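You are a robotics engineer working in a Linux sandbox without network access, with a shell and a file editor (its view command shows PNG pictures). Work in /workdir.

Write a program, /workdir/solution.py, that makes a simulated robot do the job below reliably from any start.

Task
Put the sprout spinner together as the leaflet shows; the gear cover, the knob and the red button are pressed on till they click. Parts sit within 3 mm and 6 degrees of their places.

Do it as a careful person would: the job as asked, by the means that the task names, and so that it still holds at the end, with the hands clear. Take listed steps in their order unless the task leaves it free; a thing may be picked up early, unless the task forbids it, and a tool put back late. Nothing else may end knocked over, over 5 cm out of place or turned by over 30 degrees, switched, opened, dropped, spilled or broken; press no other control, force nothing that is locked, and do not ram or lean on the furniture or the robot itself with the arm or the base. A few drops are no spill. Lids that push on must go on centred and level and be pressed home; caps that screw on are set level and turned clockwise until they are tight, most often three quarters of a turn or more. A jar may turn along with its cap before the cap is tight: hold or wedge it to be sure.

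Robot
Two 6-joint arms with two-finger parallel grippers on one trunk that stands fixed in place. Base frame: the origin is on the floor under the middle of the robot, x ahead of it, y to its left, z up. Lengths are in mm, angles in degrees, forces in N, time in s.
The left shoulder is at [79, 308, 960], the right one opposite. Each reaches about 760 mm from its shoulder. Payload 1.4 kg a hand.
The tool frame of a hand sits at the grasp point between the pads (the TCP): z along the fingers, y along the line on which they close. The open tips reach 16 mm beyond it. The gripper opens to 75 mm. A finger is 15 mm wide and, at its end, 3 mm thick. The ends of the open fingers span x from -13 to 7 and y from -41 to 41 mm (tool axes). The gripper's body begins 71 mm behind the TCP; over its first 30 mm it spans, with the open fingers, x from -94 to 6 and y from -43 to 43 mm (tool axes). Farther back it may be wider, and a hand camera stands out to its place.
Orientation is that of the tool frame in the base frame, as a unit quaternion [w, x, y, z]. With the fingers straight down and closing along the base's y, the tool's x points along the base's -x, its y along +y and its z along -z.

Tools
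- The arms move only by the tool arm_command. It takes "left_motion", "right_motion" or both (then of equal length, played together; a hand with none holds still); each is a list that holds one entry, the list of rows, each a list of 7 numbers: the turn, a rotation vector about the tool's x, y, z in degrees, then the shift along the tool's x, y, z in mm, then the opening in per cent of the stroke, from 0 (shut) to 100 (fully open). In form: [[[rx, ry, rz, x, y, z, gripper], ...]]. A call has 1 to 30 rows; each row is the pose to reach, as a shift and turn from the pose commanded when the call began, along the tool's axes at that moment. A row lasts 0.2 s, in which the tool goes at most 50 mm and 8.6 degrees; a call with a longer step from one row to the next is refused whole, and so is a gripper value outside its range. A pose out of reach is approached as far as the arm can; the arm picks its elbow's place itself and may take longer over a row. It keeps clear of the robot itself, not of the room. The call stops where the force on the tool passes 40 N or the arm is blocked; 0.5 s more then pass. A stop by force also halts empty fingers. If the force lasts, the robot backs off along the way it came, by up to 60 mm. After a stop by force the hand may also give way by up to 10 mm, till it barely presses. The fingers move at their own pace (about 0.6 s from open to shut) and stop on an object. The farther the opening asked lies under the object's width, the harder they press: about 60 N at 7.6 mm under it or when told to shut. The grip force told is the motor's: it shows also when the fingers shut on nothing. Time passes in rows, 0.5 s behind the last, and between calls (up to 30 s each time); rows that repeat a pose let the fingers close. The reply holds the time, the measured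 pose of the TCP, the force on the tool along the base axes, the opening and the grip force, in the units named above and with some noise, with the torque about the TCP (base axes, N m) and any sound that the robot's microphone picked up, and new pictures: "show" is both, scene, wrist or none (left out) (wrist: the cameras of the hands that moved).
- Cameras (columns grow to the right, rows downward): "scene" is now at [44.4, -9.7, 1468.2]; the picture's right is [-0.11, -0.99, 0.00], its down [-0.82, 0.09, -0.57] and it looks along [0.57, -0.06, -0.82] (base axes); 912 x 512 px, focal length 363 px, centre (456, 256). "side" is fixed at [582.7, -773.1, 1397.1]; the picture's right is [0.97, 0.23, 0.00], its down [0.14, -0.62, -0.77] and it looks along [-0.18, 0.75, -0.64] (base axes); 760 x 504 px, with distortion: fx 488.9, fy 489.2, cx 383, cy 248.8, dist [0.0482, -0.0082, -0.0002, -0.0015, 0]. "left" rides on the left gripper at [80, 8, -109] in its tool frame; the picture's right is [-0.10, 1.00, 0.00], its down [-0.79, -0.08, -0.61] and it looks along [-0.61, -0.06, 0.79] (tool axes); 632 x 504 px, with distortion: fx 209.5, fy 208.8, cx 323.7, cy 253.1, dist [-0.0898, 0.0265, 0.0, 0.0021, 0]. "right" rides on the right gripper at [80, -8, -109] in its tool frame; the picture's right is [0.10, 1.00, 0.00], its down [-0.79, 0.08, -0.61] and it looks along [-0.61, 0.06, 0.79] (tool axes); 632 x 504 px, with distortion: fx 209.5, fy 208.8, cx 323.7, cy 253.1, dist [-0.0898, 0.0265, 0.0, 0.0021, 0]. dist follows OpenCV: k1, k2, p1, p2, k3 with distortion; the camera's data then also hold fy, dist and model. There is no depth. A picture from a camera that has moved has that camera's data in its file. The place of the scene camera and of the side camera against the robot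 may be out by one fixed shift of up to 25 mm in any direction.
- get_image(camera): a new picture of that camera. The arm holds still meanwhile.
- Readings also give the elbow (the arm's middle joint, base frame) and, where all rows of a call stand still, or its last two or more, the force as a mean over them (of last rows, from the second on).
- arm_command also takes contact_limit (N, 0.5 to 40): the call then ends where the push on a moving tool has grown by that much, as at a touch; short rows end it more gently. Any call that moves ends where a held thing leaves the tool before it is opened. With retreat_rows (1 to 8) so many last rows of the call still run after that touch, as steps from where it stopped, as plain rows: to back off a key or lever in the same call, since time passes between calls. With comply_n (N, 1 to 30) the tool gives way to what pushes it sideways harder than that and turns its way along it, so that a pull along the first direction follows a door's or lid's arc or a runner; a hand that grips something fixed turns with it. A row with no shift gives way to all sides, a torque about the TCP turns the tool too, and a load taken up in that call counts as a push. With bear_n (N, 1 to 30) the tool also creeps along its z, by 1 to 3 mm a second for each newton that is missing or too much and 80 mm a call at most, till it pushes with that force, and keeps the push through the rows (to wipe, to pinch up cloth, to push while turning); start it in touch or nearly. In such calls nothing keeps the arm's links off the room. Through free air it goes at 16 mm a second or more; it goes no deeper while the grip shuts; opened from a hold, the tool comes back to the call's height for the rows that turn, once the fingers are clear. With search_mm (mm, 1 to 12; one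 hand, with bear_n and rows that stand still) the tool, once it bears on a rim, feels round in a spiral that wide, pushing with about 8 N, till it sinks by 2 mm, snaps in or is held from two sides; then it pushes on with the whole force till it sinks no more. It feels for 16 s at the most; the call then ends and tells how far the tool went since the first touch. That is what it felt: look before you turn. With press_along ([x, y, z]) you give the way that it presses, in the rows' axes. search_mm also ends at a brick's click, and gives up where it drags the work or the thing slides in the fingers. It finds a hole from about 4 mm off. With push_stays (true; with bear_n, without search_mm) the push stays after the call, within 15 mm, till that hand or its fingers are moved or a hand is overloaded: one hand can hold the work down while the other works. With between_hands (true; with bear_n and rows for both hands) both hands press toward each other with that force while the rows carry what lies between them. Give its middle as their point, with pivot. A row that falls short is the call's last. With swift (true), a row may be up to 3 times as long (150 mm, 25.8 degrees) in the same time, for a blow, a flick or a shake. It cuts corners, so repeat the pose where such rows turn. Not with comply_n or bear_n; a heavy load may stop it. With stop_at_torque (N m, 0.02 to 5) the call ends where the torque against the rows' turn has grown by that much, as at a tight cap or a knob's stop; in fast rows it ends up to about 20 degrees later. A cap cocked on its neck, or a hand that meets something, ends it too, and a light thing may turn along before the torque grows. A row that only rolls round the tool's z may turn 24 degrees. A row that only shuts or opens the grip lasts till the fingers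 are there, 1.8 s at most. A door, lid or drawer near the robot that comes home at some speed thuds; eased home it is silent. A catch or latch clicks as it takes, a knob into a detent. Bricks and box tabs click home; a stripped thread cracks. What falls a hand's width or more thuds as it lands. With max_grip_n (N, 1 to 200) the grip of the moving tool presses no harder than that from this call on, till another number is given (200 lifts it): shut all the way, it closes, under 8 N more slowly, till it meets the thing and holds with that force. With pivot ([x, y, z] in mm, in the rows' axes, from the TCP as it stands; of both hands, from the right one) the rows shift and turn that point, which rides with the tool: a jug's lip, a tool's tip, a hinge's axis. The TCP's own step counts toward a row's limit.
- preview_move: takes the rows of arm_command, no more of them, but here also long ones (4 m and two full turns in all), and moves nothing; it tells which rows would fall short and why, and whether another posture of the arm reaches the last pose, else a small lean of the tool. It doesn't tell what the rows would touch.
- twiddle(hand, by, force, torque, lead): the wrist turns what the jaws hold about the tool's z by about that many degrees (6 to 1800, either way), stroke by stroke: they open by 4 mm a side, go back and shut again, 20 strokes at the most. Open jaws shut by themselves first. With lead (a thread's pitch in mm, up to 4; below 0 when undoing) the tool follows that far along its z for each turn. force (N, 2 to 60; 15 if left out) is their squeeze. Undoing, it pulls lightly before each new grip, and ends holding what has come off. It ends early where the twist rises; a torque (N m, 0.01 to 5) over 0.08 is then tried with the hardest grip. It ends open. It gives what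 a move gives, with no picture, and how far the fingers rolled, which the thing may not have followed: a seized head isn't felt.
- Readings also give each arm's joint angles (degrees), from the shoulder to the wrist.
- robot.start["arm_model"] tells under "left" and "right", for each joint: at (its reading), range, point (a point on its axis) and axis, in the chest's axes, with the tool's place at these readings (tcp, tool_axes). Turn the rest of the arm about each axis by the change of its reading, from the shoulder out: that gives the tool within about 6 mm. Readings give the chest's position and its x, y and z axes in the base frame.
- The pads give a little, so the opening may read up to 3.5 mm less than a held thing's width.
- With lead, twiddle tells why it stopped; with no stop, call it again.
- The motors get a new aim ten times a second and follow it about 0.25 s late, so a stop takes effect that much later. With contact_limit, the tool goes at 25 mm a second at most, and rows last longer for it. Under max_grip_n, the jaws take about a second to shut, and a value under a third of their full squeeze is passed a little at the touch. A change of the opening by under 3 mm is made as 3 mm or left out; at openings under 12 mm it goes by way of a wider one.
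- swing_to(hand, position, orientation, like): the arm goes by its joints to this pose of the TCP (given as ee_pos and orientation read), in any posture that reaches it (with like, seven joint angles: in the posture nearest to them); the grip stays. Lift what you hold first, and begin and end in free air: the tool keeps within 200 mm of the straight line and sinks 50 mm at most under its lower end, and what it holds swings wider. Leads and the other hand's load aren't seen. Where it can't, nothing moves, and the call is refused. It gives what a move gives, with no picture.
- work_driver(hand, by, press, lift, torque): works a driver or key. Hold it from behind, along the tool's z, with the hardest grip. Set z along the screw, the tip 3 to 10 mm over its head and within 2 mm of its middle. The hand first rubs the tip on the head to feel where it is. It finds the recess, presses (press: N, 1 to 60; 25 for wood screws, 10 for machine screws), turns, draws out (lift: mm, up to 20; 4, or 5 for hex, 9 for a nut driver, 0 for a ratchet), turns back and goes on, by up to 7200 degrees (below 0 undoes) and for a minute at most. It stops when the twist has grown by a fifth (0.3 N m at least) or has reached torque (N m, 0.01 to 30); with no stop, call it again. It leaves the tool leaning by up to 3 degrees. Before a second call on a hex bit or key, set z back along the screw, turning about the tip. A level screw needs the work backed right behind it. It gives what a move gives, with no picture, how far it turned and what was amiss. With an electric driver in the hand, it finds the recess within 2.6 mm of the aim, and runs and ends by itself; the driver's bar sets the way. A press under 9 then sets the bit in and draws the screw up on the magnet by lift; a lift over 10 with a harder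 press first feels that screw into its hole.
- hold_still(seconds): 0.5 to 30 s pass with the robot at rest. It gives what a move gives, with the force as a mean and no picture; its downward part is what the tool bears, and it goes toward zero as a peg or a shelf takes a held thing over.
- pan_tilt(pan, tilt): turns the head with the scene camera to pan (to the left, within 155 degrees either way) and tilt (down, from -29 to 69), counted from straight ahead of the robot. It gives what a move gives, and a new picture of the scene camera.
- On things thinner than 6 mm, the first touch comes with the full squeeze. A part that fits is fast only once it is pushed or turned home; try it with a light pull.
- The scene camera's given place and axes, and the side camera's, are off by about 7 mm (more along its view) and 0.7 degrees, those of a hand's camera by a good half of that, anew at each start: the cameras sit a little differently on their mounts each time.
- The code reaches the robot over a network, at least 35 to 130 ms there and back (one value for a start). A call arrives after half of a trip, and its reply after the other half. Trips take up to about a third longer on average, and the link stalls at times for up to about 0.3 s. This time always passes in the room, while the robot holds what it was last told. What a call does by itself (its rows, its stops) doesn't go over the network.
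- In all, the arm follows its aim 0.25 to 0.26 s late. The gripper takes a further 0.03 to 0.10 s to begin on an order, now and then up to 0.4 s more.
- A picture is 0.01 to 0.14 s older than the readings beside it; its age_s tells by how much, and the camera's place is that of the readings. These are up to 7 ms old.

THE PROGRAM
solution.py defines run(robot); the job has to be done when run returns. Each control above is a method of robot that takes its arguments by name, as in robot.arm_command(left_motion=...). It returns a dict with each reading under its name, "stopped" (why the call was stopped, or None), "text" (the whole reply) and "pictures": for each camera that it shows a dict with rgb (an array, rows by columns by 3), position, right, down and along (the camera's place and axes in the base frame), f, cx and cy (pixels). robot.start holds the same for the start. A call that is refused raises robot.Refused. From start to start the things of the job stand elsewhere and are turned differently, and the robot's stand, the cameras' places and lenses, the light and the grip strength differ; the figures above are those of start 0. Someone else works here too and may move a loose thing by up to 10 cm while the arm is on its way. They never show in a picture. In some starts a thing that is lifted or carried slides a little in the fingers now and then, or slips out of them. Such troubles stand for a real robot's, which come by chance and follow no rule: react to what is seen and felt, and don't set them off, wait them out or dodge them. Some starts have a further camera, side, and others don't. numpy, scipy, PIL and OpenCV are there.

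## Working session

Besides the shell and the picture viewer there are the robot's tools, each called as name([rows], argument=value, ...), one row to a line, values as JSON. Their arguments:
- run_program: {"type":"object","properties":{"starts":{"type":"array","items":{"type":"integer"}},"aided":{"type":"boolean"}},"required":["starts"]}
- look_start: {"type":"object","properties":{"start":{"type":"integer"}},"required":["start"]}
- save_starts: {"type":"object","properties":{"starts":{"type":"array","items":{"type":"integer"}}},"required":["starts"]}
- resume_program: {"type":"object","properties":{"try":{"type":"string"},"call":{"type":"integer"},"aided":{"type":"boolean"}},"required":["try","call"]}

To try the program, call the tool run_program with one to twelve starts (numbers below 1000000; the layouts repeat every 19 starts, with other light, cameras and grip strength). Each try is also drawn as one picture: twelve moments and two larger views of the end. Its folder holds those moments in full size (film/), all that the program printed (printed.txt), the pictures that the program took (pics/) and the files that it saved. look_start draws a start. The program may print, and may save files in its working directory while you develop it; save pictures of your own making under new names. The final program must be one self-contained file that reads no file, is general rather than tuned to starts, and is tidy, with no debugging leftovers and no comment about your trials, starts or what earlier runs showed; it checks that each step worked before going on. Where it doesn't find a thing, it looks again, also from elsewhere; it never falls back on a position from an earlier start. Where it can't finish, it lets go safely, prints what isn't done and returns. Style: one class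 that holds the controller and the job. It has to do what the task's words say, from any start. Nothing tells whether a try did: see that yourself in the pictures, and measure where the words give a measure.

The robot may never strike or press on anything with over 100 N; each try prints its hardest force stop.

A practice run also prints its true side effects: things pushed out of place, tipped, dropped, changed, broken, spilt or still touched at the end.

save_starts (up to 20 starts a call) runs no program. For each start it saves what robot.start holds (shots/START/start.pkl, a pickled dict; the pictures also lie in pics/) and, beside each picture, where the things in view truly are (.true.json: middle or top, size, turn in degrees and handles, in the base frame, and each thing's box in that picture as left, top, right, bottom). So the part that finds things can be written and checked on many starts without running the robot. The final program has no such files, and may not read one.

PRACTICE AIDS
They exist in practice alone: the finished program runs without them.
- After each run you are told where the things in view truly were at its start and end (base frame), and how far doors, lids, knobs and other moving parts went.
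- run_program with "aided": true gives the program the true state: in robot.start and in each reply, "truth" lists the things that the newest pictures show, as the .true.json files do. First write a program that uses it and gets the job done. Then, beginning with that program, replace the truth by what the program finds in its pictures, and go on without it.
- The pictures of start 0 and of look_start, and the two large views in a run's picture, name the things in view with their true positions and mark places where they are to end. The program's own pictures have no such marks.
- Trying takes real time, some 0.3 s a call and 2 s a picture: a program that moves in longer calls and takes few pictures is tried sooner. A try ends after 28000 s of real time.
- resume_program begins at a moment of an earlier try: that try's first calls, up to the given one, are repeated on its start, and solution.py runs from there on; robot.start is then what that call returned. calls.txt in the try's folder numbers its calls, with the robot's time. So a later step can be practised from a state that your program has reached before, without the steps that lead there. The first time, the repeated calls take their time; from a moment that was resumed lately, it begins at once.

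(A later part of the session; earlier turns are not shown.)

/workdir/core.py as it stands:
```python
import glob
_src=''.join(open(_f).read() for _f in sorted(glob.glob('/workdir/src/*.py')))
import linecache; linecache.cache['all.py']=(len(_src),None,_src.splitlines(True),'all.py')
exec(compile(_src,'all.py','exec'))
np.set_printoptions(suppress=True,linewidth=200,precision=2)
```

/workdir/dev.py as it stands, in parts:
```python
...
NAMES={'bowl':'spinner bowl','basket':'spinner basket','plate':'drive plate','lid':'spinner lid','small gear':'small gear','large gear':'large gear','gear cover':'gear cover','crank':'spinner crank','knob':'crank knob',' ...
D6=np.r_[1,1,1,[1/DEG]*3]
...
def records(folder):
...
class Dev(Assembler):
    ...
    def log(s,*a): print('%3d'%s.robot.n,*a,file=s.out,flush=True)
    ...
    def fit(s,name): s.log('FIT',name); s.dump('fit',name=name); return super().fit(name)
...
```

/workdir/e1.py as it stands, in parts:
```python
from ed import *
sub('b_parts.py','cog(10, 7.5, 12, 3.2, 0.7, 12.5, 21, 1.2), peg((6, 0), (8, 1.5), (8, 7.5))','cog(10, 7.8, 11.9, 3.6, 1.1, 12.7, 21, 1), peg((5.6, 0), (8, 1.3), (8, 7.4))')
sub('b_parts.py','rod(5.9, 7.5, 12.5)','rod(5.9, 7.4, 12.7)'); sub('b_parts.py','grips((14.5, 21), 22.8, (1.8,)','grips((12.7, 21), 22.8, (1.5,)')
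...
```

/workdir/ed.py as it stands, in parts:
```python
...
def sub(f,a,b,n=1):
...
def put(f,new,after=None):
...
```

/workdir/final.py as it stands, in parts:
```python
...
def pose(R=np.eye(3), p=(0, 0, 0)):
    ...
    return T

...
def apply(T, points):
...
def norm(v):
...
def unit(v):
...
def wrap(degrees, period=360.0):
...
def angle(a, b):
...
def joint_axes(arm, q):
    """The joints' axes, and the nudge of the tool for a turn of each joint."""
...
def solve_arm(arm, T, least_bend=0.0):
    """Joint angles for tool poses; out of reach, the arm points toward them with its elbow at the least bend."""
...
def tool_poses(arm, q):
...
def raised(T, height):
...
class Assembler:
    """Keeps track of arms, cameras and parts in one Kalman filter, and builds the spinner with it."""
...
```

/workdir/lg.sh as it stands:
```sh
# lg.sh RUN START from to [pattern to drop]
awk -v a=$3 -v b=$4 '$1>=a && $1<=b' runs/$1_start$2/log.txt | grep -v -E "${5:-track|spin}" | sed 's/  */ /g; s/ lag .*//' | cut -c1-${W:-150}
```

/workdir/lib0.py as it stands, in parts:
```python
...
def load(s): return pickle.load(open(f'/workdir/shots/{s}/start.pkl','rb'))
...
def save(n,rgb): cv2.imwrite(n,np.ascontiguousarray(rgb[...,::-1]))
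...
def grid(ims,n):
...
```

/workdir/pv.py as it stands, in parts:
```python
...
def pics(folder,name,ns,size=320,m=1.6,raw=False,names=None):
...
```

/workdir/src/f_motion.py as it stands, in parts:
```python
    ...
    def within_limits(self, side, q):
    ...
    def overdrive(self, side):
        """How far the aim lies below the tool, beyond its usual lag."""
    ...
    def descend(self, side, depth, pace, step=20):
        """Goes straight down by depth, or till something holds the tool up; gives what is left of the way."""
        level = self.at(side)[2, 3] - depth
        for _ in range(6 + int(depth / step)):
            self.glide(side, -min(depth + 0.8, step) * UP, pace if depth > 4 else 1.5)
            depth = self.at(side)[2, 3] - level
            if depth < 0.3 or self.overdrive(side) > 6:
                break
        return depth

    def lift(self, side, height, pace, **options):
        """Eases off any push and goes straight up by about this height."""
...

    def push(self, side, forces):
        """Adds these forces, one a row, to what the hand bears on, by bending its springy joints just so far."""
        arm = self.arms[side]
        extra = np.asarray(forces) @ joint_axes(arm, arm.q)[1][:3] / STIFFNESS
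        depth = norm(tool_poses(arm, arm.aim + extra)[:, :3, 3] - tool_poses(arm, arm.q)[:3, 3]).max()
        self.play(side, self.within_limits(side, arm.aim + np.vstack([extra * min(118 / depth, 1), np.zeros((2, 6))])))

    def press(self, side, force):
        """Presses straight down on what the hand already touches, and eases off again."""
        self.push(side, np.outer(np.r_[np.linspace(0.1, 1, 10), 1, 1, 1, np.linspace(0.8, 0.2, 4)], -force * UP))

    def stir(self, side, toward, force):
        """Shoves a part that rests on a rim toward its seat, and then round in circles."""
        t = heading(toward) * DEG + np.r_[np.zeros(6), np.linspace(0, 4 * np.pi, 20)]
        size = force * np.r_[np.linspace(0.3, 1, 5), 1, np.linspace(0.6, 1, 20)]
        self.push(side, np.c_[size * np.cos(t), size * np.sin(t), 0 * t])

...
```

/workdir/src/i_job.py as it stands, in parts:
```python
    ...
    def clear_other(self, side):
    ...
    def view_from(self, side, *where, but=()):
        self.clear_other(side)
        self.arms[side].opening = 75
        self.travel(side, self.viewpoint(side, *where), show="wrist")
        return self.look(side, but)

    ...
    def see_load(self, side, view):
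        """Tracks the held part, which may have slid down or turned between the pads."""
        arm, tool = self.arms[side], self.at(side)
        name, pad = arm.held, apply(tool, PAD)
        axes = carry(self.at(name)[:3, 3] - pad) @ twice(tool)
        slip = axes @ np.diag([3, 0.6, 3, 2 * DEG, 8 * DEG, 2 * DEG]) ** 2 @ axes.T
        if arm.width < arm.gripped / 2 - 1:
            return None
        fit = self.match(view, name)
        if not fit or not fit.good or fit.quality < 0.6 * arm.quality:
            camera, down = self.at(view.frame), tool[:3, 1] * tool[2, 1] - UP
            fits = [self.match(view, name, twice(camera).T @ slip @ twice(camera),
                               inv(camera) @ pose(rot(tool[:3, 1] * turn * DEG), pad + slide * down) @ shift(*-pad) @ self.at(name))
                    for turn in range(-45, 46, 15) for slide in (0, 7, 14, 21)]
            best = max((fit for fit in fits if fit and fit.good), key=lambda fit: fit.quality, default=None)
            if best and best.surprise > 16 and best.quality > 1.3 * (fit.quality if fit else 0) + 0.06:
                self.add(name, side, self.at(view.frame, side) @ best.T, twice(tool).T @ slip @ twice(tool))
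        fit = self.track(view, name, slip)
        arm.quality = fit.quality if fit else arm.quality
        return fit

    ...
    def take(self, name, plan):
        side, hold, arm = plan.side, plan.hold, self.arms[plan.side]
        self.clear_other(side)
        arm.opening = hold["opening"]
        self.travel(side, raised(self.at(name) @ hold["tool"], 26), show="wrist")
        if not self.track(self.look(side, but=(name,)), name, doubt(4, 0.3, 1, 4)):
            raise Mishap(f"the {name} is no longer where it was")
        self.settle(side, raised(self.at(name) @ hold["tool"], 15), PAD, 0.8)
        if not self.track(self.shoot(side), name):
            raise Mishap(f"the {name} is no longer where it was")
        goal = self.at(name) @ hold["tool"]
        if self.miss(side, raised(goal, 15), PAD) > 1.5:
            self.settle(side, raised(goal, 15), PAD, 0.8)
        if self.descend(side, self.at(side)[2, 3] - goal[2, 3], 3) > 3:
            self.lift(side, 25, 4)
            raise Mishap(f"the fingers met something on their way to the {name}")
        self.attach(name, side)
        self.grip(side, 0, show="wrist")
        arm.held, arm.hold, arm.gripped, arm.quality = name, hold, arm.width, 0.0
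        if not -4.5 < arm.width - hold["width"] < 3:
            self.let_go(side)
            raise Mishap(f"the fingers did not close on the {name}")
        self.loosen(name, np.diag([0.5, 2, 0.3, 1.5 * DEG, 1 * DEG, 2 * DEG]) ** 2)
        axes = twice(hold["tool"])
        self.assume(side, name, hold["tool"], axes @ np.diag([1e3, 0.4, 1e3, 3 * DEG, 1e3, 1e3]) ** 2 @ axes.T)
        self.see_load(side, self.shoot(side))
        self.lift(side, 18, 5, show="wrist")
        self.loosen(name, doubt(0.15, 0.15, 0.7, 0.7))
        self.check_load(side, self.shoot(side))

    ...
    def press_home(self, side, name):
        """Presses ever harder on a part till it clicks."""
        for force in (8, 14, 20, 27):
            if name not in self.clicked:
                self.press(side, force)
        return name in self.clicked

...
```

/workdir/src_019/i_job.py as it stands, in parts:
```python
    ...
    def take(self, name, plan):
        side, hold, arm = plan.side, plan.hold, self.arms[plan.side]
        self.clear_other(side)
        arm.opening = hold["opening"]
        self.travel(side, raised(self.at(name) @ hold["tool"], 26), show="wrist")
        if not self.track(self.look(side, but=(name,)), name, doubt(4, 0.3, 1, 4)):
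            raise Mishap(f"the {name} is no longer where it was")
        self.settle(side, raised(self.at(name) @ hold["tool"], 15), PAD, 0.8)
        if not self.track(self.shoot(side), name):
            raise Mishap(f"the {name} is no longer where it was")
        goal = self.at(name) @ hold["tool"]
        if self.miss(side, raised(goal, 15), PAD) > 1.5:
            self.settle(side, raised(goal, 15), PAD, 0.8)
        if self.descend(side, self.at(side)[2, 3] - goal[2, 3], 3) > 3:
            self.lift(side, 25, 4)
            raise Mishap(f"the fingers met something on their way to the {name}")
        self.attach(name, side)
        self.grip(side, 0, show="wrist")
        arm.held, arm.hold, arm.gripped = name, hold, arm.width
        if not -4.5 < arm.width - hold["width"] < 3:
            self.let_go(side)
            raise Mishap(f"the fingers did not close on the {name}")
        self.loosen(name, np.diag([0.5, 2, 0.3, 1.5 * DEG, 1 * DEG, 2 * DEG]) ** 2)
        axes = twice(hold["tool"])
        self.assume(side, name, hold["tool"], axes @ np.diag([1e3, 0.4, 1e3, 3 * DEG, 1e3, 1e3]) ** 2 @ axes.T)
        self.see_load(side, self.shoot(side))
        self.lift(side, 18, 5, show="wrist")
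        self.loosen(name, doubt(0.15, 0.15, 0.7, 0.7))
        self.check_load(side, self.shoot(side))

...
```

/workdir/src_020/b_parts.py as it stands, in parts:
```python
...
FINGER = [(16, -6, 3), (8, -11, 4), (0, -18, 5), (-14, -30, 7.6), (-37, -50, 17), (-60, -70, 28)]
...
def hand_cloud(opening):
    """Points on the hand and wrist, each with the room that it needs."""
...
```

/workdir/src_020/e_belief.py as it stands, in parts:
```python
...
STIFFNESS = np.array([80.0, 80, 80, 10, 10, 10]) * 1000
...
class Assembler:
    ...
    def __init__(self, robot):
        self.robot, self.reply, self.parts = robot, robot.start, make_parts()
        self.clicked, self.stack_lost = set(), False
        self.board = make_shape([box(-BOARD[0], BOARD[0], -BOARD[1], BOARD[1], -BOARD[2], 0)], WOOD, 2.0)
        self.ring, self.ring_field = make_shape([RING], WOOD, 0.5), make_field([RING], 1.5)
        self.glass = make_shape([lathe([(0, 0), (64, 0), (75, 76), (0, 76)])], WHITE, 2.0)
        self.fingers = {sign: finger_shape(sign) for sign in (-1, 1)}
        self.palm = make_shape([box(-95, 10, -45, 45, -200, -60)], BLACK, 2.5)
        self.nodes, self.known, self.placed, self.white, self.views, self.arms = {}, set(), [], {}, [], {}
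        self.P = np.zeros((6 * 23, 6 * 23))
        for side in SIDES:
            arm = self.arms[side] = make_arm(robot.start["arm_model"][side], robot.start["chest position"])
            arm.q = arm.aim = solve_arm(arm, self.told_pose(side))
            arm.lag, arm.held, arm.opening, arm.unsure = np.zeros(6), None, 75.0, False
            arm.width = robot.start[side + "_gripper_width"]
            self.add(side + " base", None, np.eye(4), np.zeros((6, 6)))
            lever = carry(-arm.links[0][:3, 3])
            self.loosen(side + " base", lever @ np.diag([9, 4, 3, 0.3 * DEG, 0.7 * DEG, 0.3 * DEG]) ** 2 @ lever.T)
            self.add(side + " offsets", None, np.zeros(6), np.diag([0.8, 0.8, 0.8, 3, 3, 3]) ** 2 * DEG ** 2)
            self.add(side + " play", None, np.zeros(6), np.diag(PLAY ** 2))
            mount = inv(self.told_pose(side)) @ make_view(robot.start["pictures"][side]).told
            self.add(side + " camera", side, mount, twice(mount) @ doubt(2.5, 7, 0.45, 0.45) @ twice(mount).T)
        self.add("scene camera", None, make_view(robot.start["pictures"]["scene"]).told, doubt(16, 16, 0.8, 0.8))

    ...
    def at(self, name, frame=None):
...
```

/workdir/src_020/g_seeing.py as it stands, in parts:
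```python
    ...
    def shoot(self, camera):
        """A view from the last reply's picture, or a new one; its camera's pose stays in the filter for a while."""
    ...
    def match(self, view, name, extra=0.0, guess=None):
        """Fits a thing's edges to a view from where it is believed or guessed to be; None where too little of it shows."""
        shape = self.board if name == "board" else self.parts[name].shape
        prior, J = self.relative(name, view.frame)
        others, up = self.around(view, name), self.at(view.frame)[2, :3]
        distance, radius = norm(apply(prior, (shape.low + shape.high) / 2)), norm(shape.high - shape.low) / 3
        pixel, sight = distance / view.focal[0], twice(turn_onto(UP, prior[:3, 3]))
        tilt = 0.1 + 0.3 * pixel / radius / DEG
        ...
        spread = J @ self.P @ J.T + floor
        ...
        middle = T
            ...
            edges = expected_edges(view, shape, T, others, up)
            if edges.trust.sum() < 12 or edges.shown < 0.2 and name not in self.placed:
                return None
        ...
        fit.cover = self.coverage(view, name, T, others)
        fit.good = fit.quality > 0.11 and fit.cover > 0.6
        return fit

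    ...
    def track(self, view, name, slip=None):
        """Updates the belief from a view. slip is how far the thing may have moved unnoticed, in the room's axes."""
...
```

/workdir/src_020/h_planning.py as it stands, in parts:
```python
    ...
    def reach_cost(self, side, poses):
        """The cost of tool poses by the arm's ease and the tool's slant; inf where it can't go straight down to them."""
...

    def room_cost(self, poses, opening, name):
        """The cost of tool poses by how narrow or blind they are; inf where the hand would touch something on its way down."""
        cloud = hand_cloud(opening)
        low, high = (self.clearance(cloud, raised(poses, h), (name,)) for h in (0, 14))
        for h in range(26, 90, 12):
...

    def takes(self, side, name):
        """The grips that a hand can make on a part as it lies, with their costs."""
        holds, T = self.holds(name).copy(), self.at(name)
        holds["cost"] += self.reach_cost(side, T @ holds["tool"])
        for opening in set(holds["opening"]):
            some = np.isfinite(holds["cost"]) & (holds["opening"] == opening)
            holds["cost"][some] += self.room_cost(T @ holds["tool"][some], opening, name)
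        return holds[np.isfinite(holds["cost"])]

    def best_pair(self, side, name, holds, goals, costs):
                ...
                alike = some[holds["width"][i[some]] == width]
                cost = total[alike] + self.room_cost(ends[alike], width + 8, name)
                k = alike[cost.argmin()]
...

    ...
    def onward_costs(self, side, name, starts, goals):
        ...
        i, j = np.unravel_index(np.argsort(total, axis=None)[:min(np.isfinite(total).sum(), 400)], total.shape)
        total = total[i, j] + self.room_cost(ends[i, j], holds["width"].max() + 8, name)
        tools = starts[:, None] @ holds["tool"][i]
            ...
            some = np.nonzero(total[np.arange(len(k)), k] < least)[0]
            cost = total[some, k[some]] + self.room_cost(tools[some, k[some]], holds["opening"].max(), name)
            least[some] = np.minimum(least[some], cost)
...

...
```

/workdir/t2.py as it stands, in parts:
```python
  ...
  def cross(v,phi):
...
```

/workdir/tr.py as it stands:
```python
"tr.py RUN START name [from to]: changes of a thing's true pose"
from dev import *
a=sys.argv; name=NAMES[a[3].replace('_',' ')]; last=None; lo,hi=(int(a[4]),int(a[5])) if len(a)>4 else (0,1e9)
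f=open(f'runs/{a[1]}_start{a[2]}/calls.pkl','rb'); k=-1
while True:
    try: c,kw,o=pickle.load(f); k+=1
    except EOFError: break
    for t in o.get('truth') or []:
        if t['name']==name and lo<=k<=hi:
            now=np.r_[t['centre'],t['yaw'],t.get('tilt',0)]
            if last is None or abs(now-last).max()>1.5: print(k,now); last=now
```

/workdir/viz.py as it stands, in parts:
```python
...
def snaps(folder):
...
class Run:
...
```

```bash
cd /workdir && sed -i 's/abs(now-last).max()>1.5/abs(now-last).max()>(float(a[6]) if len(a)>6 else 1.5)/' tr.py; python tr.py 021 40 button 352 434 0.5 | tr '\n' ' ' | sed 's/  */ /g'; echo; W=170 bash lg.sh 021 40 352 364 'spin|allow|track' | head -16; python pv.py 021 40 button 358 361 365 369 386 426 430 m=3.2 size=250 with=lid
```

```text
352 [388. 300. 778. -23. 1.] 353 [385. 2. 883. -26. 7.] 354 [385. 2. 873. -26. 7.] 355 [385. -1. 856. -26. 8.] 356 [385. 0. 855. -26. 7.] 357 [386. -2. 857. -26. 7.] 358 [385. -2. 857. -26. 7.] 359 [387. -1. 860. -26. 8.] 360 [385. 0. 856. -26. 8.] 362 [386. -2. 858. -26. 7.] 363 [386. -1. 859. -26. 8.] 364 [386. -1. 858. -26. 7.] 366 [386. -1. 849. -26. 7.] 367 [386. -1. 846. -26. 7.] 370 [386. -1. 847. -25. 8.] 371 [386. -1. 846. -25. 8.] 372 [385. -1. 847. -25. 8.] 374 [385. -1. 859. -25. 8.] 376 [386. -1. 857. -26. 8.] 378 [386. -1. 856. -26. 8.] 379 [386. -2. 857. -26. 8.] 381 [386. -1. 857. -26. 8.] 383 [386. -1. 850. -26. 8.] 384 [386. -1. 846. -26. 8.] 387 [386. -1. 847. -25. 9.] 391 [385. -1. 857. -25. 9.] 392 [385. -2. 863. -25. 9.] 394 [387. -2. 857. -25. 8.] 395 [387. -1. 857. -25. 9.] 397 [386. -1. 849. -25. 9.] 398 [386. -1. 847. -25. 9.] 403 [386. -2. 847. -25. 9.] 404 [385. -2. 847. -25. 9.] 405 [385. -2. 858. -25. 9.] 406 [386. -2. 863. -25. 9.] 407 [436. 123. 796.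 -19. 1.] 408 [437. 127. 777. -18. 0.] 409 [437. 126. 771. -18. 0.] 410 [437. 126. 764. -18. 0.] 411 [437. 126. 763. -18. 0.] 421 [435. 126. 777. -18. 1.] 422 [383. -1. 875. -10. 1.] 423 [384. -2. 856. -10. 1.] 424 [385. -3. 858. -10. 1.] 425 [384. -2. 856. -10. 1.] 427 [384. -3. 852. -10. 1.] 428 [386. -3. 850. -10. 1.] 429 [385. -3. 850. -10. 1.] 431 [385. -2. 844. -10. 1.] 432 [384. -1. 844. -9. 0.] 
352 glide 19.8 went 14.2 over -6.7 F [-0.9 -0.3 -0.3] 
352 load button True [-0.3 0.3 -1.2 0.5 -7.1 1.1] w 18.5 
352 INSERT button
354 load button True [-0.1 0.3 -1.6 0.7 -7.3 1.3] w 18.5 (-3.1 0.0 26.7 y74.9 t0.9)
360 settle 6 miss 1.22 dz -0.9
361 load button True [-0.1 0.4 -1.6 0.8 -7.3 1.4] w 18.5 (-0.7 -1.1 10.1 y75.0 t0.1)
364 settle 3 miss 0.21 dz 0.5
```

View /workdir/v/a.png

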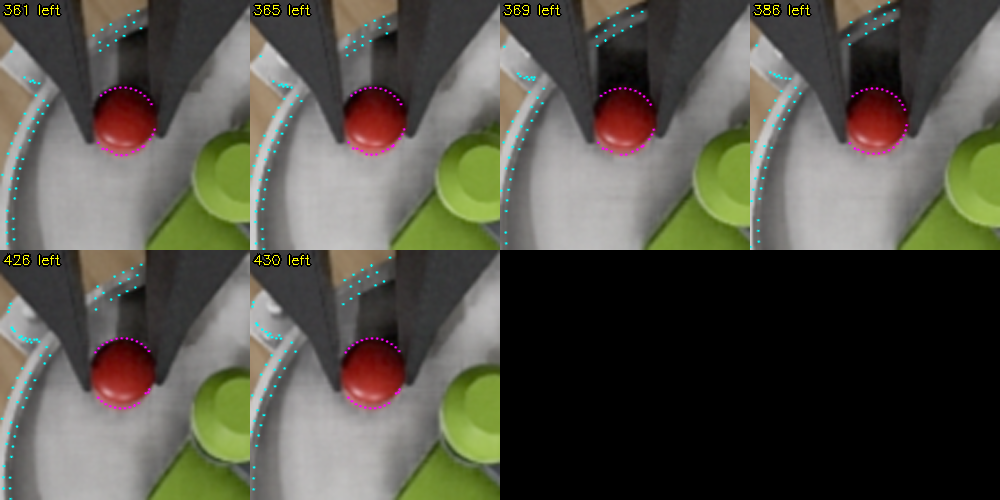

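```bash
cd /workdir && cat > cmp.py <<'E'
"belief vs truth of the held part at each work_in start: offset relative to what it goes on"
from viz import *
import glob
def truths(folder):
    f=open(folder+'/calls.pkl','rb'); out=[]; cur={}
    while True:
        try: c,kw,o=pickle.load(f)
        except EOFError: return out
        cur={**cur,**{t['name']:t for t in o.get('truth') or []}}; out.append(cur)
rows={}
for folder in sorted(glob.glob(f'runs/{sys.argv[1]}_start*')):
    Tr=truths(folder); A=Assembler(Record(start=next(records(folder))[2])); seen={}
    for sn in snaps(folder):
        if sn['tag']!='work': continue
        for k,v in sn['state'].items(): setattr(A,k,v)
        name=A.arms[sn['side']].held; t=Tr[sn['n']]; on='lid' if 'lid' in A.placed else 'bowl'
        seen[name]=seen.get(name,0)+1
        if seen[name]>1: continue
        c=lambda n:apply(A.at(n),A.parts[n].centre)
        d=(c(name)-c(on))-(np.array(t[NAMES[name]]['centre'])-t[NAMES[on]]['centre'])
        tool=A.at(sn['side']); fwd=unit(np.r_[-tool[:2,0],0]) 
        rows.setdefault(name,[]).append((folder[-2:],d@fwd,d@np.cross(UP,fwd),d[2],t[NAMES[name]]['tilt'],angle(A.at(name)[:3,2],UP),(gap(A.at(name,sn['side']),inv(A.arms[sn['side']].hold['tool']))*D6)[4]))
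for name,r in rows.items():
    a=np.array([x[1:] for x in r]); print(name,'mean fwd,side,z',a[:,:3].mean(0).round(1),'sd',a[:,:3].std(0).round(1),'true tilt/turn in grip:',' '.join('%s:%d/%.0f'%(x[0],x[4],x[6]) for x in r))
E
python cmp.py 021; python cmp.py 019
```

```text
basket mean fwd,side,z [-0.7  0.  -0.6] sd [0.6 0.4 0.3] true tilt/turn in grip: 24:1/-1 26:0/-0 29:0/0 30:1/1 32:0/1 33:0/-0 34:0/-0 40:0/-0 44:1/0 55:0/0 56:0/0 65:1/1
plate mean fwd,side,z [ 0.   0.  -0.8] sd [0.5 0.6 0.5] true tilt/turn in grip: 24:0/0 26:0/0 29:0/-0 30:0/0 32:0/0 33:0/-0 34:1/-1 40:0/0 44:1/0 55:0/-0 56:0/-0 65:0/0
lid mean fwd,side,z [-0.8 -0.3  0.4] sd [0.6 0.6 0.7] true tilt/turn in grip: 24:0/-0 26:0/-0 29:0/0 30:1/0 32:0/-0 33:0/0 34:0/0 40:0/-0 44:0/-0 55:0/0 56:0/0 65:0/1
small gear mean fwd,side,z [ 1.9 -0.1 -1.4] sd [0.5 0.3 0.4] true tilt/turn in grip: 24:0/0 26:0/0 29:0/0 30:1/1 32:1/0 33:1/1 40:1/0 44:1/1 55:1/0 56:1/0 65:1/-0
large gear mean fwd,side,z [ 0.1  0.1 -1.7] sd [0.6 0.3 0.7] true tilt/turn in grip: 24:4/-0 26:1/-1 29:2/0 30:2/0 32:1/0 33:0/-0 40:3/0 44:0/1 55:1/-1 56:3/0 65:2/-0
gear cover mean fwd,side,z [ 1.7 -0.1 -1.6] sd [0.7 0.3 0.4] true tilt/turn in grip: 24:0/-0 26:1/-1 29:0/-0 30:0/-0 32:1/-0 33:0/-0 40:0/-0 44:1/-1 55:1/-1 56:0/-0 65:0/-0
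crank mean fwd,side,z [ 0.7 -0.1 -1.2] sd [0.5 0.4 0.7] true tilt/turn in grip: 24:1/-1 26:2/-1 32:0/-0 33:0/0 40:5/-0 44:0/-1 55:1/0 56:0/0 65:0/-1
knob mean fwd,side,z [ 0.5 -0.1 -1.3] sd [0.6 0.4 0.6] true tilt/turn in grip: 24:7/-1 26:7/0 32:6/0 33:6/0 40:7/-0 44:7/0 55:7/0 56:4/-0 65:7/-0
button mean fwd,side,z [ 1.7  0.2 -1.9] sd [1.  0.4 0.8] true tilt/turn in grip: 24:0/-0 26:1/0 32:0/0 33:0/-0 40:7/-7 55:0/-0 56:11/-11 65:1/-1
basket mean fwd,side,z [-1.   0.4 -0.5] sd [0.7 0.6 0.6] true tilt/turn in grip: 16:1/0 20:1/-0 22:1/-0 23:1/-1 25:0/0 28:0/0 31:1/-0 36:0/-4 37:0/0 38:0/0 46:1/-17
plate mean fwd,side,z [-0.3  0.2 -0.8] sd [0.5 0.4 0.4] true tilt/turn in grip: 16:0/0 20:1/0 22:0/0 23:0/0 25:1/-1 28:0/-0 31:0/-0 36:1/-1 37:1/0 38:0/0 46:1/-0
lid mean fwd,side,z [-0.4 -0.6  0.1] sd [0.6 0.7 0.5] true tilt/turn in grip: 16:1/-0 20:1/0 22:0/0 23:0/0 25:1/-0 28:0/1 31:0/0 37:0/0 38:0/0 46:0/3
small gear mean fwd,side,z [ 1.5  0.1 -1.6] sd [0.7 0.4 0.5] true tilt/turn in grip: 16:0/0 20:1/-1 22:1/-1 23:1/0 28:1/-1 31:1/-0 37:0/-0 38:1/1 46:1/0
large gear mean fwd,side,z [-0.2  0.1 -1.3] sd [0.8 0.4 1. ] true tilt/turn in grip: 16:3/-1 20:2/-1 22:1/-1 23:1/-1 28:2/-1 31:1/-0 37:2/0 38:1/0 46:0/-1
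gear cover mean fwd,side,z [ 1.7 -0.2 -1.8] sd [0.4 0.3 0.6] true tilt/turn in grip: 16:0/-0 20:1/0 22:1/-0 23:1/-1 28:1/-1 31:0/-1 37:1/-1 38:1/-1 46:0/-0
crank mean fwd,side,z [ 0.9 -0.1 -1.4] sd [0.3 0.4 0.8] true tilt/turn in grip: 16:1/-1 20:1/-0 23:0/0 31:2/-0
knob mean fwd,side,z [ 1.  -0.1 -1.6] sd [0.3 0.3 0.3] true tilt/turn in grip: 16:7/0 20:7/-0 23:7/0 31:7/0
button mean fwd,side,z [ 1.2 -0.2 -2.4] sd [0.6 0.3 0.6] true tilt/turn in grip: 16:0/0 20:0/-1 23:0/0 31:1/-0
```

```bash
cd /workdir && for p in basket plate lid "small gear" "large gear" "gear cover" crank knob button; do echo "$p: $(for s in 40 24 26 33 34 55 56 44 65 32 29 30; do grep "WORK $p" runs/021_start$s/log.txt | head -3 | sed "s/.*WORK $p //" | awk '{printf "%s%s/%s ", substr($2,1,1),$3,$5}'; printf "| "; done)"; done; grep -h "SEATED" runs/021_start*/log.txt | grep -v True | head; grep -h "  point" runs/021_start*/log.txt | awk '{printf "%s>%s ",$3,$5}'
```

```text
basket: T6/-0.0 | T5/-0.5 | T7/2.4 | T8/-0.4 | T5/-0.4 | T8/-1.0 | T6/-0.1 | T8/-0.4 | T6/-0.5 | T8/-0.3 | T8/-1.6 | T6/-1.0 | 
plate: T4/-0.4 | T4/0.3 | T4/-0.5 | T4/-0.3 | T4/-0.7 | T4/-0.2 | T4/-0.1 | T4/0.7 | T4/-0.2 | T4/-0.8 | T4/-1.0 | T4/-1.0 | 
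lid: T5/1.0 | T5/0.3 | T5/0.8 | T7/1.9 | T5/1.4 | T7/2.1 | T5/1.1 | T5/0.6 | T8/0.0 | T6/1.3 | T5/0.5 | T7/1.7 | 
small gear: T5/-1.3 | T5/-1.8 | T4/0.8 | T5/-1.5 | | T5/-0.9 | T5/-1.6 | T5/-1.2 | T5/-0.7 | T5/-1.3 | T5/-0.1 | T5/-1.6 | 
large gear: T5/-0.7 | T5/1.4 | T6/-1.9 | T5/-1.5 | | T6/-2.1 | T5/-0.7 | T6/-1.7 | T5/-0.8 | T5/-0.8 | T6/-1.4 | T5/-0.8 | 
gear cover: T11/-2.4 | T11/-1.9 | T10/-2.7 | T11/-1.9 | | T15/-1.9 | T11/-2.5 | T11/-1.7 | F15/-0.5 F11/-1.3 T10/-2.5 | F10/5.4 F11/-1.0 F12/-1.1 | F15/-0.4 F11/-0.8 F12/-0.6 | F11/-0.6 F11/-0.5 F11/-0.9 | 
crank: T7/-0.4 | T8/-0.8 | T5/-1.2 | T5/-0.9 | | T5/0.6 | T5/-1.3 | T14/-0.8 | T7/-1.0 | T8/0.1 | | | 
knob: T7/0.2 | T7/-0.4 | T7/-0.4 | T7/-0.1 | | T7/-0.2 | T9/0.6 | T7/-0.0 | T7/0.4 | T7/-1.0 | | | 
button: F8/0.5 F8/1.0 F8/1.2 | T8/-1.4 | T5/-1.2 | T6/-1.4 | | T6/-7.8 | T4/0.3 | | T6/-1.1 | T6/-2.5 | | | 
-177.9>-179.5 178.9>178.9 170.4>-180.0 179.3>179.3 -171.8>-179.5 -179.3>-179.3 179.2>179.2 178.7>178.7 179.6>179.6 176.4>179.4 -179.1>-179.1 177.2>179.4 172.0>179.9 178.0>179.1 169.0>180.0 176.1>179.8 177.1>179.5 -179.8>-179.8 
```

```bash
cd /workdir && W=200 bash lg.sh 021 40 343 352 'spin|allow|board|glide|settle|track.*(bowl|lid|cover|plate|basket|large)' | head -16;  W=200 bash lg.sh 021 56 372 382 'spin|allow|board|glide|settle|track.*(bowl|lid|cover|plate|basket|large)' | head -16; python pv.py 021 56 button 372 373 374 380 381 382 m=1.7 size=250 raw=1 c=6;  python - <<'E'
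from pv import *
a=pics('runs/021_start56','button',[372,373,381,382],250,1.7,True)+pics('runs/021_start40','button',[351,352],250,1.7,True)
b=pics('runs/021_start56','button',[372,373,381,382],250,1.7)+pics('runs/021_start40','button',[351,352],250,1.7)
save('v/a.png',grid(a+b,len(a)))
E
```

```text
345 IDENT button 1.08 (396.9 303.4 754.3 y1.2 t0.0) 0.6s
345 PLAN button left cost 0.7 pitch 20/20 yaw 61/58 w 20.0 to (391.1 2.2 835.2 y-2.3 t0.1) 1.2s
345 TAKE button
346 track left button OK q0.92 c0.96 s2 d[ 1. -0.6 0.9 -0.4 -0.1 -0.1] | q0.93 c0.97 s2 d[ 1.1 -0.6 1. -0.4 0.2 0.1]
349 track left button OK q0.94 c0.97 s1 d[-0.2 -0.9 1.6 -0.5 -0.2 0. ]
350 descend left -2.1
351 grip 0 w 18.5 f 53.8
351 track left button OK q0.41 c0.96 s0 d[ 0.2 0.1 0.6 -0.1 0.2 0.1] | q0.58 c0.98 s17 d[ 0.4 0. 2. -6.2 0.1 0.7]
351 load button True [-0.2 0.1 -1. 0.3 -6.1 0.7] w 18.5 
352 track left button OK q0.51 c0.98 s0 d[ 0.2 0.1 0.2 -1.1 -0.5 0.2] | q0.55 c0.98 s2 d[ 0.4 0.3 0.1 -2.9 -0.6 0.4]
352 load button True [-0.3 0.3 -1.2 0.5 -7.1 1.1] w 18.5 
352 INSERT button
372 FIT button
375 IDENT button 1.09 (440.9 335.3 758.8 y-0.3 t0.0) 0.6s
375 PLAN button left cost 0.2 pitch 20/20 yaw -75/-73 w 20.0 to (419.7 38.3 839.9 y2.0 t0.1) 1.0s
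375 TAKE button
376 track left button OK q0.72 c0.94 s3 d[-1.1 -0.1 0.6 0. 0.4 0.6] | q0.72 c0.94 s3 d[-1.1 -0.1 0.8 -0.1 0.3 0.5]
379 track left button OK q0.75 c0.95 s1 d[-0.3 -0.2 2.1 -0. 0.1 0.3]
380 descend left -0.3
381 grip 0 w 18.8 f 59.4
381 track left button OK q0.40 c0.72 s0 d[-0.1 -0. -0.7 0.9 -0.1 -0.1] | q0.40 c0.72 s0 d[-0.1 -0.1 -1. 1.6 -0.2 -0.2]
381 load button True [ -3.4 -0. 0.1 0.1 -13.6 0.1] w 18.8 
382 track left button OK q0.61 c0.73 s1 d[-0. -0. 3. 1.7 -0.3 -0.3] | q0.66 c0.73 s4 d[-0.2 -0.2 1.1 7.3 -0.8 -0.6]
382 load button True [ -4.4 -0.2 1.2 0.4 -12.2 0.1] w 18.8 
382 INSERT button
```

View /workdir/v/a.png

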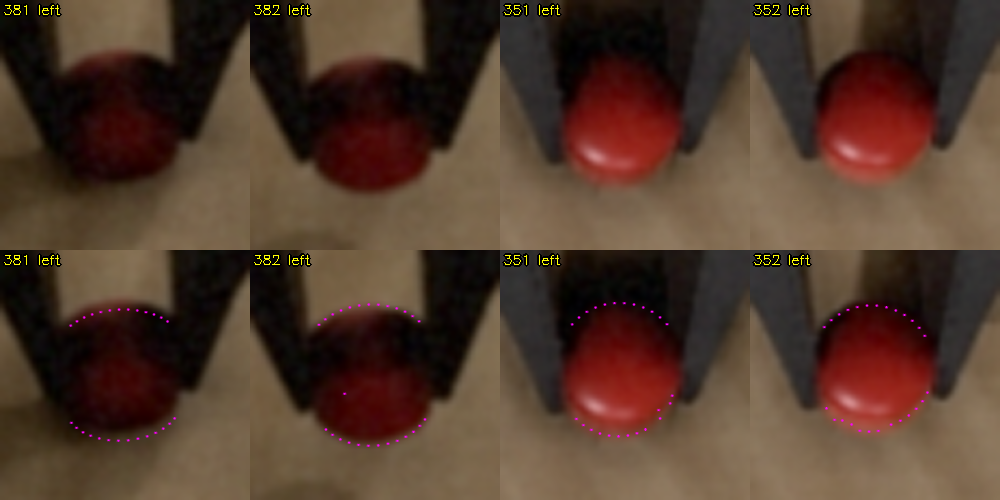

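```bash
cd /workdir && cat > ev.py <<'E'
"jumps of things that no hand holds"
from dev import *
import glob
INV={v:k for k,v in NAMES.items()}
for folder in sorted(sum([glob.glob(f'runs/{r}_start*') for r in sys.argv[1:]],[])):
    f=open(folder+'/calls.pkl','rb'); k=-1; last={}; out=[]; fit={}; held={}
    for l in open(folder+'/log.txt'):
        w=l.split()
        if len(w)>2 and w[1]=='FIT': fit[int(w[0])]=' '.join(w[2:])
    hands=[]
    while True:
        try: c,kw,o=pickle.load(f); k+=1
        except EOFError: break
        if 'left_ee_pos' in o: hands.append((k,[(np.array(o[s+'_ee_pos']),o[s+'_gripper_force']) for s in SIDES]))
        for t in o.get('truth') or []:
            if t['name'] not in INV or t['name']=='spinner board': continue
            p=np.r_[t['centre'],t['yaw'],t['tilt']]
            if t['name'] in last:
                k0,q=last[t['name']]
                gripped=any(g>8 and min(norm(h-p[:3]),norm(h-q[:3]))<110 for kk,hs in hands if kk>=k0-1 for h,g in hs)
                if norm(p[:3]-q[:3])>12 and not gripped: out.append('%s@%d(%s) d%s y%.0f t%.0f'%(INV[t['name']],k,([v for n,v in fit.items() if n<=k] or ['-'])[-1],(p-q)[:3].astype(int).tolist(),wrap(p[3]-q[3]),p[4]))
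            last[t['name']]=k,p
    print(folder[5:],'; '.join(out)[:330])
E
python ev.py 019 021
```

```text
019_start13 bowl@14(-) d[-59, 51, 0] y2 t0; bowl@70(-) d[142, -4, -330] y-82 t11; plate@70(-) d[-6, 17, 0] y-1 t0; gear cover@70(-) d[-20, -30, 0] y0 t0; bowl@107(-) d[-4, 18, 3] y-5 t8; bowl@108(-) d[1, 16, -2] y0 t7; plate@108(-) d[0, 14, -3] y0 t12; bowl@110(-) d[-2, 23, -4] y-2 t7; plate@110(-) d[0, 26, -3] y-2 t9
019_start16 gear cover@232(gear cover) d[45, -58, 0] y1 t0
019_start20 bowl@238(gear cover) d[-15, -19, 0] y34 t0; basket@238(gear cover) d[-15, -18, 0] y33 t0; plate@238(gear cover) d[-14, -18, 0] y33 t0; lid@238(gear cover) d[-14, -18, 0] y34 t0; small gear@238(gear cover) d[-15, -18, 0] y33 t0
019_start22 bowl@14(-) d[-16, -50, 0] y1 t0; button@514(gear cover) d[18, 59, -16] y-66 t180
019_start23 
019_start25 small gear@176(small gear) d[77, -23, 0] y5 t0
019_start28 
019_start31 
019_start36 bowl@141(lid) d[-78, -57, -729] y9 t81; basket@141(lid) d[-42, -212, -763] y20 t0; plate@141(lid) d[-214, -36, -791] y-101 t152
019_start37 gear cover@228(gear cover) d[53, -51, 0] y-3 t0; gear cover@229(gear cover) d[17, -16, 0] y-1 t0
019_start38 gear cover@326(gear cover) d[68, 3, 0] y20 t0; gear cover@327(gear cover) d[27, -26, 0] y-3 t0; gear cover@329(gear cover) d[44, 19, 0] y-8 t0; gear cover@330(gear cover) d[16, -15, 0] y7 t0; gear cover@331(gear cover) d[20, -11, 0] y-5 t0; gear cover@332(gear cover) d[45, 13, 0] y-6 t0; gear cover@333(gear cover) d[11, -11, 0] 
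019_start46 gear cover@92(basket) d[-21, -2, 0] y0 t0
021_start24 
021_start26 bowl@57(-) d[93, -23, 0] y0 t0
021_start29 
021_start30 
021_start32 
021_start33 
021_start34 
021_start40 
021_start44 bowl@222(small gear) d[-17, 13, -1] y-9 t44; basket@222(small gear) d[-13, 11, -2] y-29 t49; plate@222(small gear) d[-30, 18, 3] y-3 t49; lid@222(small gear) d[-39, 23, 4] y-9 t44; bowl@223(small gear) d[44, -60, 0] y-69 t68; basket@223(small gear) d[42, -57, 2] y-4 t74; plate@223(small gear) d[47, -67, -10] y-77 t74; lid@223(sm
021_start55 
021_start56 
021_start65 plate@125(plate) d[34, -72, 0] y-1 t0
```

```bash
cd /workdir && python - <<'E'
from ed import *
put('f_motion.py','''    def push(self, side, forces):
        """Adds these forces, one a row, to what the hand bears on, by bending its springy joints just so far.

        Where the aim would stray too far from the tool, it takes the least sideways force that keeps it nearer.
        """
        arm = self.arms[side]
        levers = joint_axes(arm, arm.q)[1][:3]
        give = levers / STIFFNESS @ levers.T
        sideways = np.outer(forces[:, 2], np.r_[-np.linalg.solve(give[:2, :2], give[:2, 2]), 0])
        for share in np.linspace(0, 1, 21):
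            extra = (forces + share * sideways) @ levers / STIFFNESS
            depth = norm(tool_poses(arm, arm.aim + extra)[:, :3, 3] - tool_poses(arm, arm.q)[:3, 3]).max()
            if depth < 112:
                break
        self.play(side, self.within_limits(side, arm.aim + np.vstack([extra * min(112 / depth, 1), np.zeros((2, 6))])))
''')
sub('f_motion.py',"if depth < 0.3 or self.overdrive(side) > 6:","if depth < 0.3 or self.overdrive(side) > (6 if self.arms[side].force[2] > 1.5 else 10):")
sub('g_seeing.py','''edges.shown < 0.2 and name not in self.placed:''','''edges.shown < 0.2 and name not in ("bowl", *self.placed):''')
sub('g_seeing.py','''fit.good = fit.quality > 0.11 and fit.cover > 0.6''','''fit.good = fit.quality * min(fit.cover / 0.7, 1) > 0.11 and fit.cover > 0.25''')
put('b_parts.py','''def hand_cloud(*openings):
    """Points on the hand and wrist, each with the room that it needs, while the fingers go between these openings."""
    heights, fronts, thicks = np.array(FINGER[::-1], float).T
    points = []
    for z in (16, 13.5, 11, 8, 5, 1.5, -2, -6, -10, -15, -20, -26, -32, -39, -46, -53, -60):
        front, thick, room = np.interp(z, heights, fronts), np.interp(z, heights, thicks), np.clip((4 - z) / 16, 0, 4)
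        faces = [opening / 2 + 0.3 for opening in openings] + [max(openings) / 2 + thick]
        points += [(x, side * y, z, room) for x in np.linspace(front, 7, 5) for y in faces for side in (-1, 1)]
    points += [(x, y, z, 7) for x in np.linspace(-94, 6, 7) for y in np.linspace(-43, 43, 6) for z in (-68, -100)]
    points += [(-44 + 42 * np.cos(t), 42 * np.sin(t), z, 10) for t in np.arange(10) * np.pi / 5 for z in (-130, -165, -200)]
    points += [(x, 0, -124, 14) for x in (10, 28, 46, 64)] + [(88, y, -120, 25) for y in (-8, 8)]
    return np.array(points)
''')
sub('h_planning.py','''    def room_cost(self, poses, opening, name):''','''    def room_cost(self, poses, name, *openings):''')
sub('h_planning.py','''        cloud = hand_cloud(opening)
        low, high''','''        cloud = hand_cloud(*openings)
        low, high''')
sub('h_planning.py','''self.room_cost(T @ holds["tool"][some], opening, name)''','''self.room_cost(T @ holds["tool"][some], name, opening, holds["width"][some].min(initial=75))''')
sub('h_planning.py','''self.room_cost(ends[alike], width + 8, name)''','''self.room_cost(ends[alike], name, width + 8, width)''')
sub('h_planning.py','''self.room_cost(ends[i, j], holds["width"].max() + 8, name)''','''self.room_cost(ends[i, j], name, holds["width"].max() + 8)''')
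sub('h_planning.py','''self.room_cost(tools[some, k[some]], holds["opening"].max(), name)''','''self.room_cost(tools[some, k[some]], name, holds["opening"].max())''')
sub('h_planning.py','''        """The grips that a hand can make on a part as it lies, with their costs."""
        holds, T = self.holds(name).copy(), self.at(name)
        holds["cost"] += self.reach_cost(side, T @ holds["tool"])
''','''        """The grips that a hand can make on a part as it lies, with their costs; those like one tried there cost more."""
        holds, T = self.holds(name).copy(), self.at(name)
        tools = T @ holds["tool"]
        holds["cost"] += self.reach_cost(side, tools)
        for tool in self.arms[side].tried.get(name, ()):
            holds["cost"] += 3 * ((tools[:, :3, :3] * tool[:3, :3]).sum((1, 2)) > 2.8) * (norm(tools[:, :3, 3] - tool[:3, 3]) < 25)
''')
sub('h_planning.py','''self.room_cost(T @ holds["tool"][some], name, opening,''','''self.room_cost(tools[some], name, opening,''')
sub('e_belief.py','''arm.lag, arm.held, arm.opening, arm.unsure = np.zeros(6), None, 75.0, False''','''arm.lag, arm.held, arm.opening, arm.unsure, arm.tried = np.zeros(6), None, 75.0, False, {}''')
sub('i_job.py','''        self.clear_other(side)
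        arm.opening = hold["opening"]
''','''        arm.tried.setdefault(name, []).append(self.at(name) @ hold["tool"])
        self.clear_other(side)
        arm.opening = hold["opening"]
''')
sub('i_job.py','''        self.see_load(side, self.shoot(side))
        self.lift(side, 18, 5, show="wrist")''','''        fit = self.track(self.shoot(side), name)
        arm.quality = fit.quality if fit else 0.0
        self.lift(side, 18, 5, show="wrist")''')
sub('i_job.py','''arm.held, arm.hold, arm.gripped, arm.quality = name, hold, arm.width, 0.0''','''arm.held, arm.hold, arm.gripped = name, hold, arm.width''')
sub('i_job.py','''        """Tracks the held part, which may have slid down or turned between the pads."""''','''        """Tracks the held part, which may have slid down between the pads, or turned, unless it is small and round."""''')
sub('i_job.py','''        slip = axes @ np.diag([3, 0.6, 3, 2 * DEG, 8 * DEG, 2 * DEG]) ** 2 @ axes.T''','''        swing = 8 if self.parts[name].symmetry or self.parts[name].radius > 20 else 1
        slip = axes @ np.diag([3, 0.6, 3, 2 * DEG, swing * DEG, 2 * DEG]) ** 2 @ axes.T''')
sub('i_job.py','''for turn in range(-45, 46, 15) for slide''','''for turn in (range(-45, 46, 15) if swing > 1 else [0]) for slide''')
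sub('i_job.py',"for force in (8, 14, 20, 27):","for force in (9, 16, 22, 28):")
E
python - <<'E'
from viz import *
r=Run('runs/021_start29'); sn=[x for x in r.S if x['n']==291][-1]; A=r.A
for k,v in sn['state'].items(): setattr(A,k,v)
arm=A.arms['left']
def play(side,aims):
    lev=joint_axes(arm,arm.q)[1]; tau=(aims[11]-arm.q)*STIFFNESS; W=np.linalg.solve(lev.T,tau)
    print('F',W[:3].round(1),'T',(W[3:]/1000).round(2),'dev',(tool_poses(arm,aims[11])-tool_poses(arm,arm.q))[:3,3].round(0),((aims[11]-arm.q)/DEG).round(1))
A.play=play
for f in (9,16,22,28): A.press('left',f)
print({k:round(p.radius,1) for k,p in A.parts.items()})
E
```

```text
F [ -0.7   0.  -11.4] T [-0.3  -0.4   0.05] dev [-32.  22. -57.] [-0.1  4.   2.6  4.4 -0.2 -0.2]
F [  0.1  -0.6 -18.4] T [-0.3  -0.4   0.05] dev [-54.  39. -89.] [-0.1  6.7  4.1  7.1 -0.5 -0.2]
F [  6.2  -5.5 -24.4] T [-0.3  -0.4   0.05] dev [ -37.   26. -100.] [-0.3  8.5  4.1  0.7 -0.5  0.1]
F [ 12.4 -10.5 -30.4] T [-0.3  -0.4   0.05] dev [ -19.   12. -109.] [-0.4 10.3  4.1 -6.1 -0.6  0.4]
{'bowl': np.float64(102.9), 'basket': np.float64(68.5), 'plate': np.float64(63.1), 'lid': np.float64(96.7), 'small gear': np.float64(15.8), 'large gear': np.float64(28.4), 'gear cover': np.float64(49.7), 'crank': np.float64(35.0), 'knob': np.float64(15.6), 'button': np.float64(12.4)}
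```

```bash
cd /workdir && cat > t44.py <<'E'
from viz import *
import glob,re
for folder in sorted(glob.glob('runs/019_start*')+glob.glob('runs/021_start*')):
    f=open(folder+'/calls.pkl','rb'); C=[]
    while True:
        try: c,kw,o=pickle.load(f); o.pop('pictures',0); C.append((c,kw,o))
        except EOFError: break
    S={}
    for sn in snaps(folder): S[sn['n']]=sn['state']['arms']
    arms=S[min(S)]; shown=0; best=None
    for k,(c,kw,o) in enumerate(C):
        if c!='arm_command': continue
        side='left' if 'left_motion' in kw else 'right'; rows=np.array(kw[side+'_motion'][0]); arm=arms[side]
        if len(rows)<17 or abs(rows[-1,:6]).max()>1e-3 or norm(rows[:,3:6]).max()<60: continue
        j=k-1
        while 'left_ee_pos' not in C[j][2]: j-=1
        w,x,y,z=C[j][2][side+'_orientation']; T=pose(Rotation.from_quat([x,y,z,w]).as_matrix(),C[j][2][side+'_ee_pos']); q=solve_arm(arm,T)
        def dev(i):
            A=raised(T,-8)@pose(rot(rows[i,:3]*DEG),rows[i,3:6]); return '%3.0fmm %4.1fdeg %s'%(norm(A[:3,3]-T[:3,3]),norm(gap(A,T)[3:])/DEG,((solve_arm(arm,A)-q)/DEG).round(0).astype(int)[1:5])
        if o['stopped']:
            r=int(re.search(r'row (\d+)',o['stopped']).group(1))
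            if shown<2: print(folder[5:],k,'STOP row',r,'of',len(rows),dev(r-2),'|',dev(r-1),o['stopped'][28:75]); shown+=1
        else:
            i=norm(rows[:,3:6]).argmax()
            if best is None or norm(rows[i,3:6])>best[0]: best=norm(rows[i,3:6]),dev(i)
    if best: print(folder[5:],'   ok max',best[1])
E
python t44.py
```

```text
019_start16 275 STOP row 11 of 19 150mm 25.6deg [11  7  7 -2] | 150mm 25.6deg [11  7  7 -2] ): the arm was blocked; the commanded pose is n
019_start16 310 STOP row 11 of 19 178mm 32.3deg [11  8 13 -7] | 178mm 32.3deg [11  8 13 -7] ): the arm was blocked; the commanded pose is n
019_start16    ok max 136mm 23.7deg [ 8  6  9 -5]
019_start20    ok max  69mm 11.6deg [5 4 2 0]
019_start22 318 STOP row 11 of 19 169mm 29.9deg [11  8 10 -3] | 169mm 29.9deg [11  8 10 -3] ): the arm was blocked; the commanded pose is n
019_start22 450 STOP row 11 of 19 167mm 28.9deg [11  8 10 -3] | 167mm 28.9deg [11  8 10 -3] ): the arm was blocked; the commanded pose is n
019_start22    ok max 130mm 22.4deg [ 8  6  8 -2]
019_start23    ok max 117mm 19.3deg [6 5 8 2]
019_start28 271 STOP row 12 of 19 156mm 28.4deg [10  7  7 14] | 156mm 28.4deg [10  7  7 14] d): the arm was blocked; the commanded pose is 
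019_start28 321 STOP row 13 of 19 149mm 25.6deg [10  7  5 12] | 149mm 25.6deg [10  7  5 12] d): the arm was blocked (hand on something outs
019_start28    ok max 118mm 20.8deg [ 8  6  5 10]
019_start31 286 STOP row 12 of 19 143mm 24.8deg [10  7  7 -2] | 143mm 24.8deg [10  7  7 -2] d): the arm was blocked (hand on something outs
019_start31 338 STOP row 12 of 19 150mm 26.7deg [11  7  9 -2] | 150mm 26.7deg [11  7  9 -2] d): the arm was blocked; the commanded pose is 
019_start31    ok max 114mm 19.5deg [ 8  6  6 -1]
019_start37 286 STOP row 11 of 19 189mm 34.3deg [11  9 15  0] | 189mm 34.3deg [11  9 15  0] ): the arm was blocked; the commanded pose is n
019_start37 320 STOP row 11 of 19 194mm 35.3deg [11  9 16  1] | 194mm 35.3deg [11  9 16  1] ): the arm was blocked; the commanded pose is n
019_start37    ok max 149mm 26.1deg [ 8  7 11  1]
019_start38 308 STOP row 13 of 24 206mm 38.4deg [11  8 19  1] | 206mm 38.4deg [11  8 19  1] ): the arm was blocked; the commanded pose is n
019_start38 372 STOP row 12 of 24 210mm 38.0deg [ 9  6 23  2] | 210mm 38.0deg [ 9  6 23  2] ): the arm was blocked; the commanded pose is n
019_start38    ok max 157mm 28.2deg [ 8  6 13  1]
019_start46 385 STOP row 11 of 24 225mm 40.1deg [11 10 19 -2] | 225mm 40.1deg [11 10 19 -2] ): the arm was blocked; the commanded pose is n
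019_start46 427 STOP row 11 of 24 217mm 38.8deg [11  9 18 -1] | 217mm 38.8deg [11  9 18 -1] ): the arm was blocked; the commanded pose is n
019_start46    ok max 174mm 30.1deg [ 9  7 15 -1]
021_start24    ok max 120mm 19.1deg [ 9  6  4 -2]
021_start26    ok max 104mm 16.3deg [ 8  5  4 -2]
021_start29    ok max 127mm 21.0deg [ 7  5  9 -1]
021_start30    ok max 125mm 20.6deg [8 5 8 0]
021_start32    ok max 124mm 20.4deg [8 5 8 0]
021_start33    ok max 120mm 19.6deg [8 6 5 0]
021_start40    ok max 117mm 19.3deg [  8   5  -4 -17]
021_start44    ok max 120mm 20.5deg [8 5 8 0]
021_start55    ok max 121mm 19.4deg [ 8  5  6 -3]
021_start56    ok max 121mm 19.9deg [8 6 6 0]
021_start65    ok max 121mm 19.9deg [ 8  5  7 -1]
```

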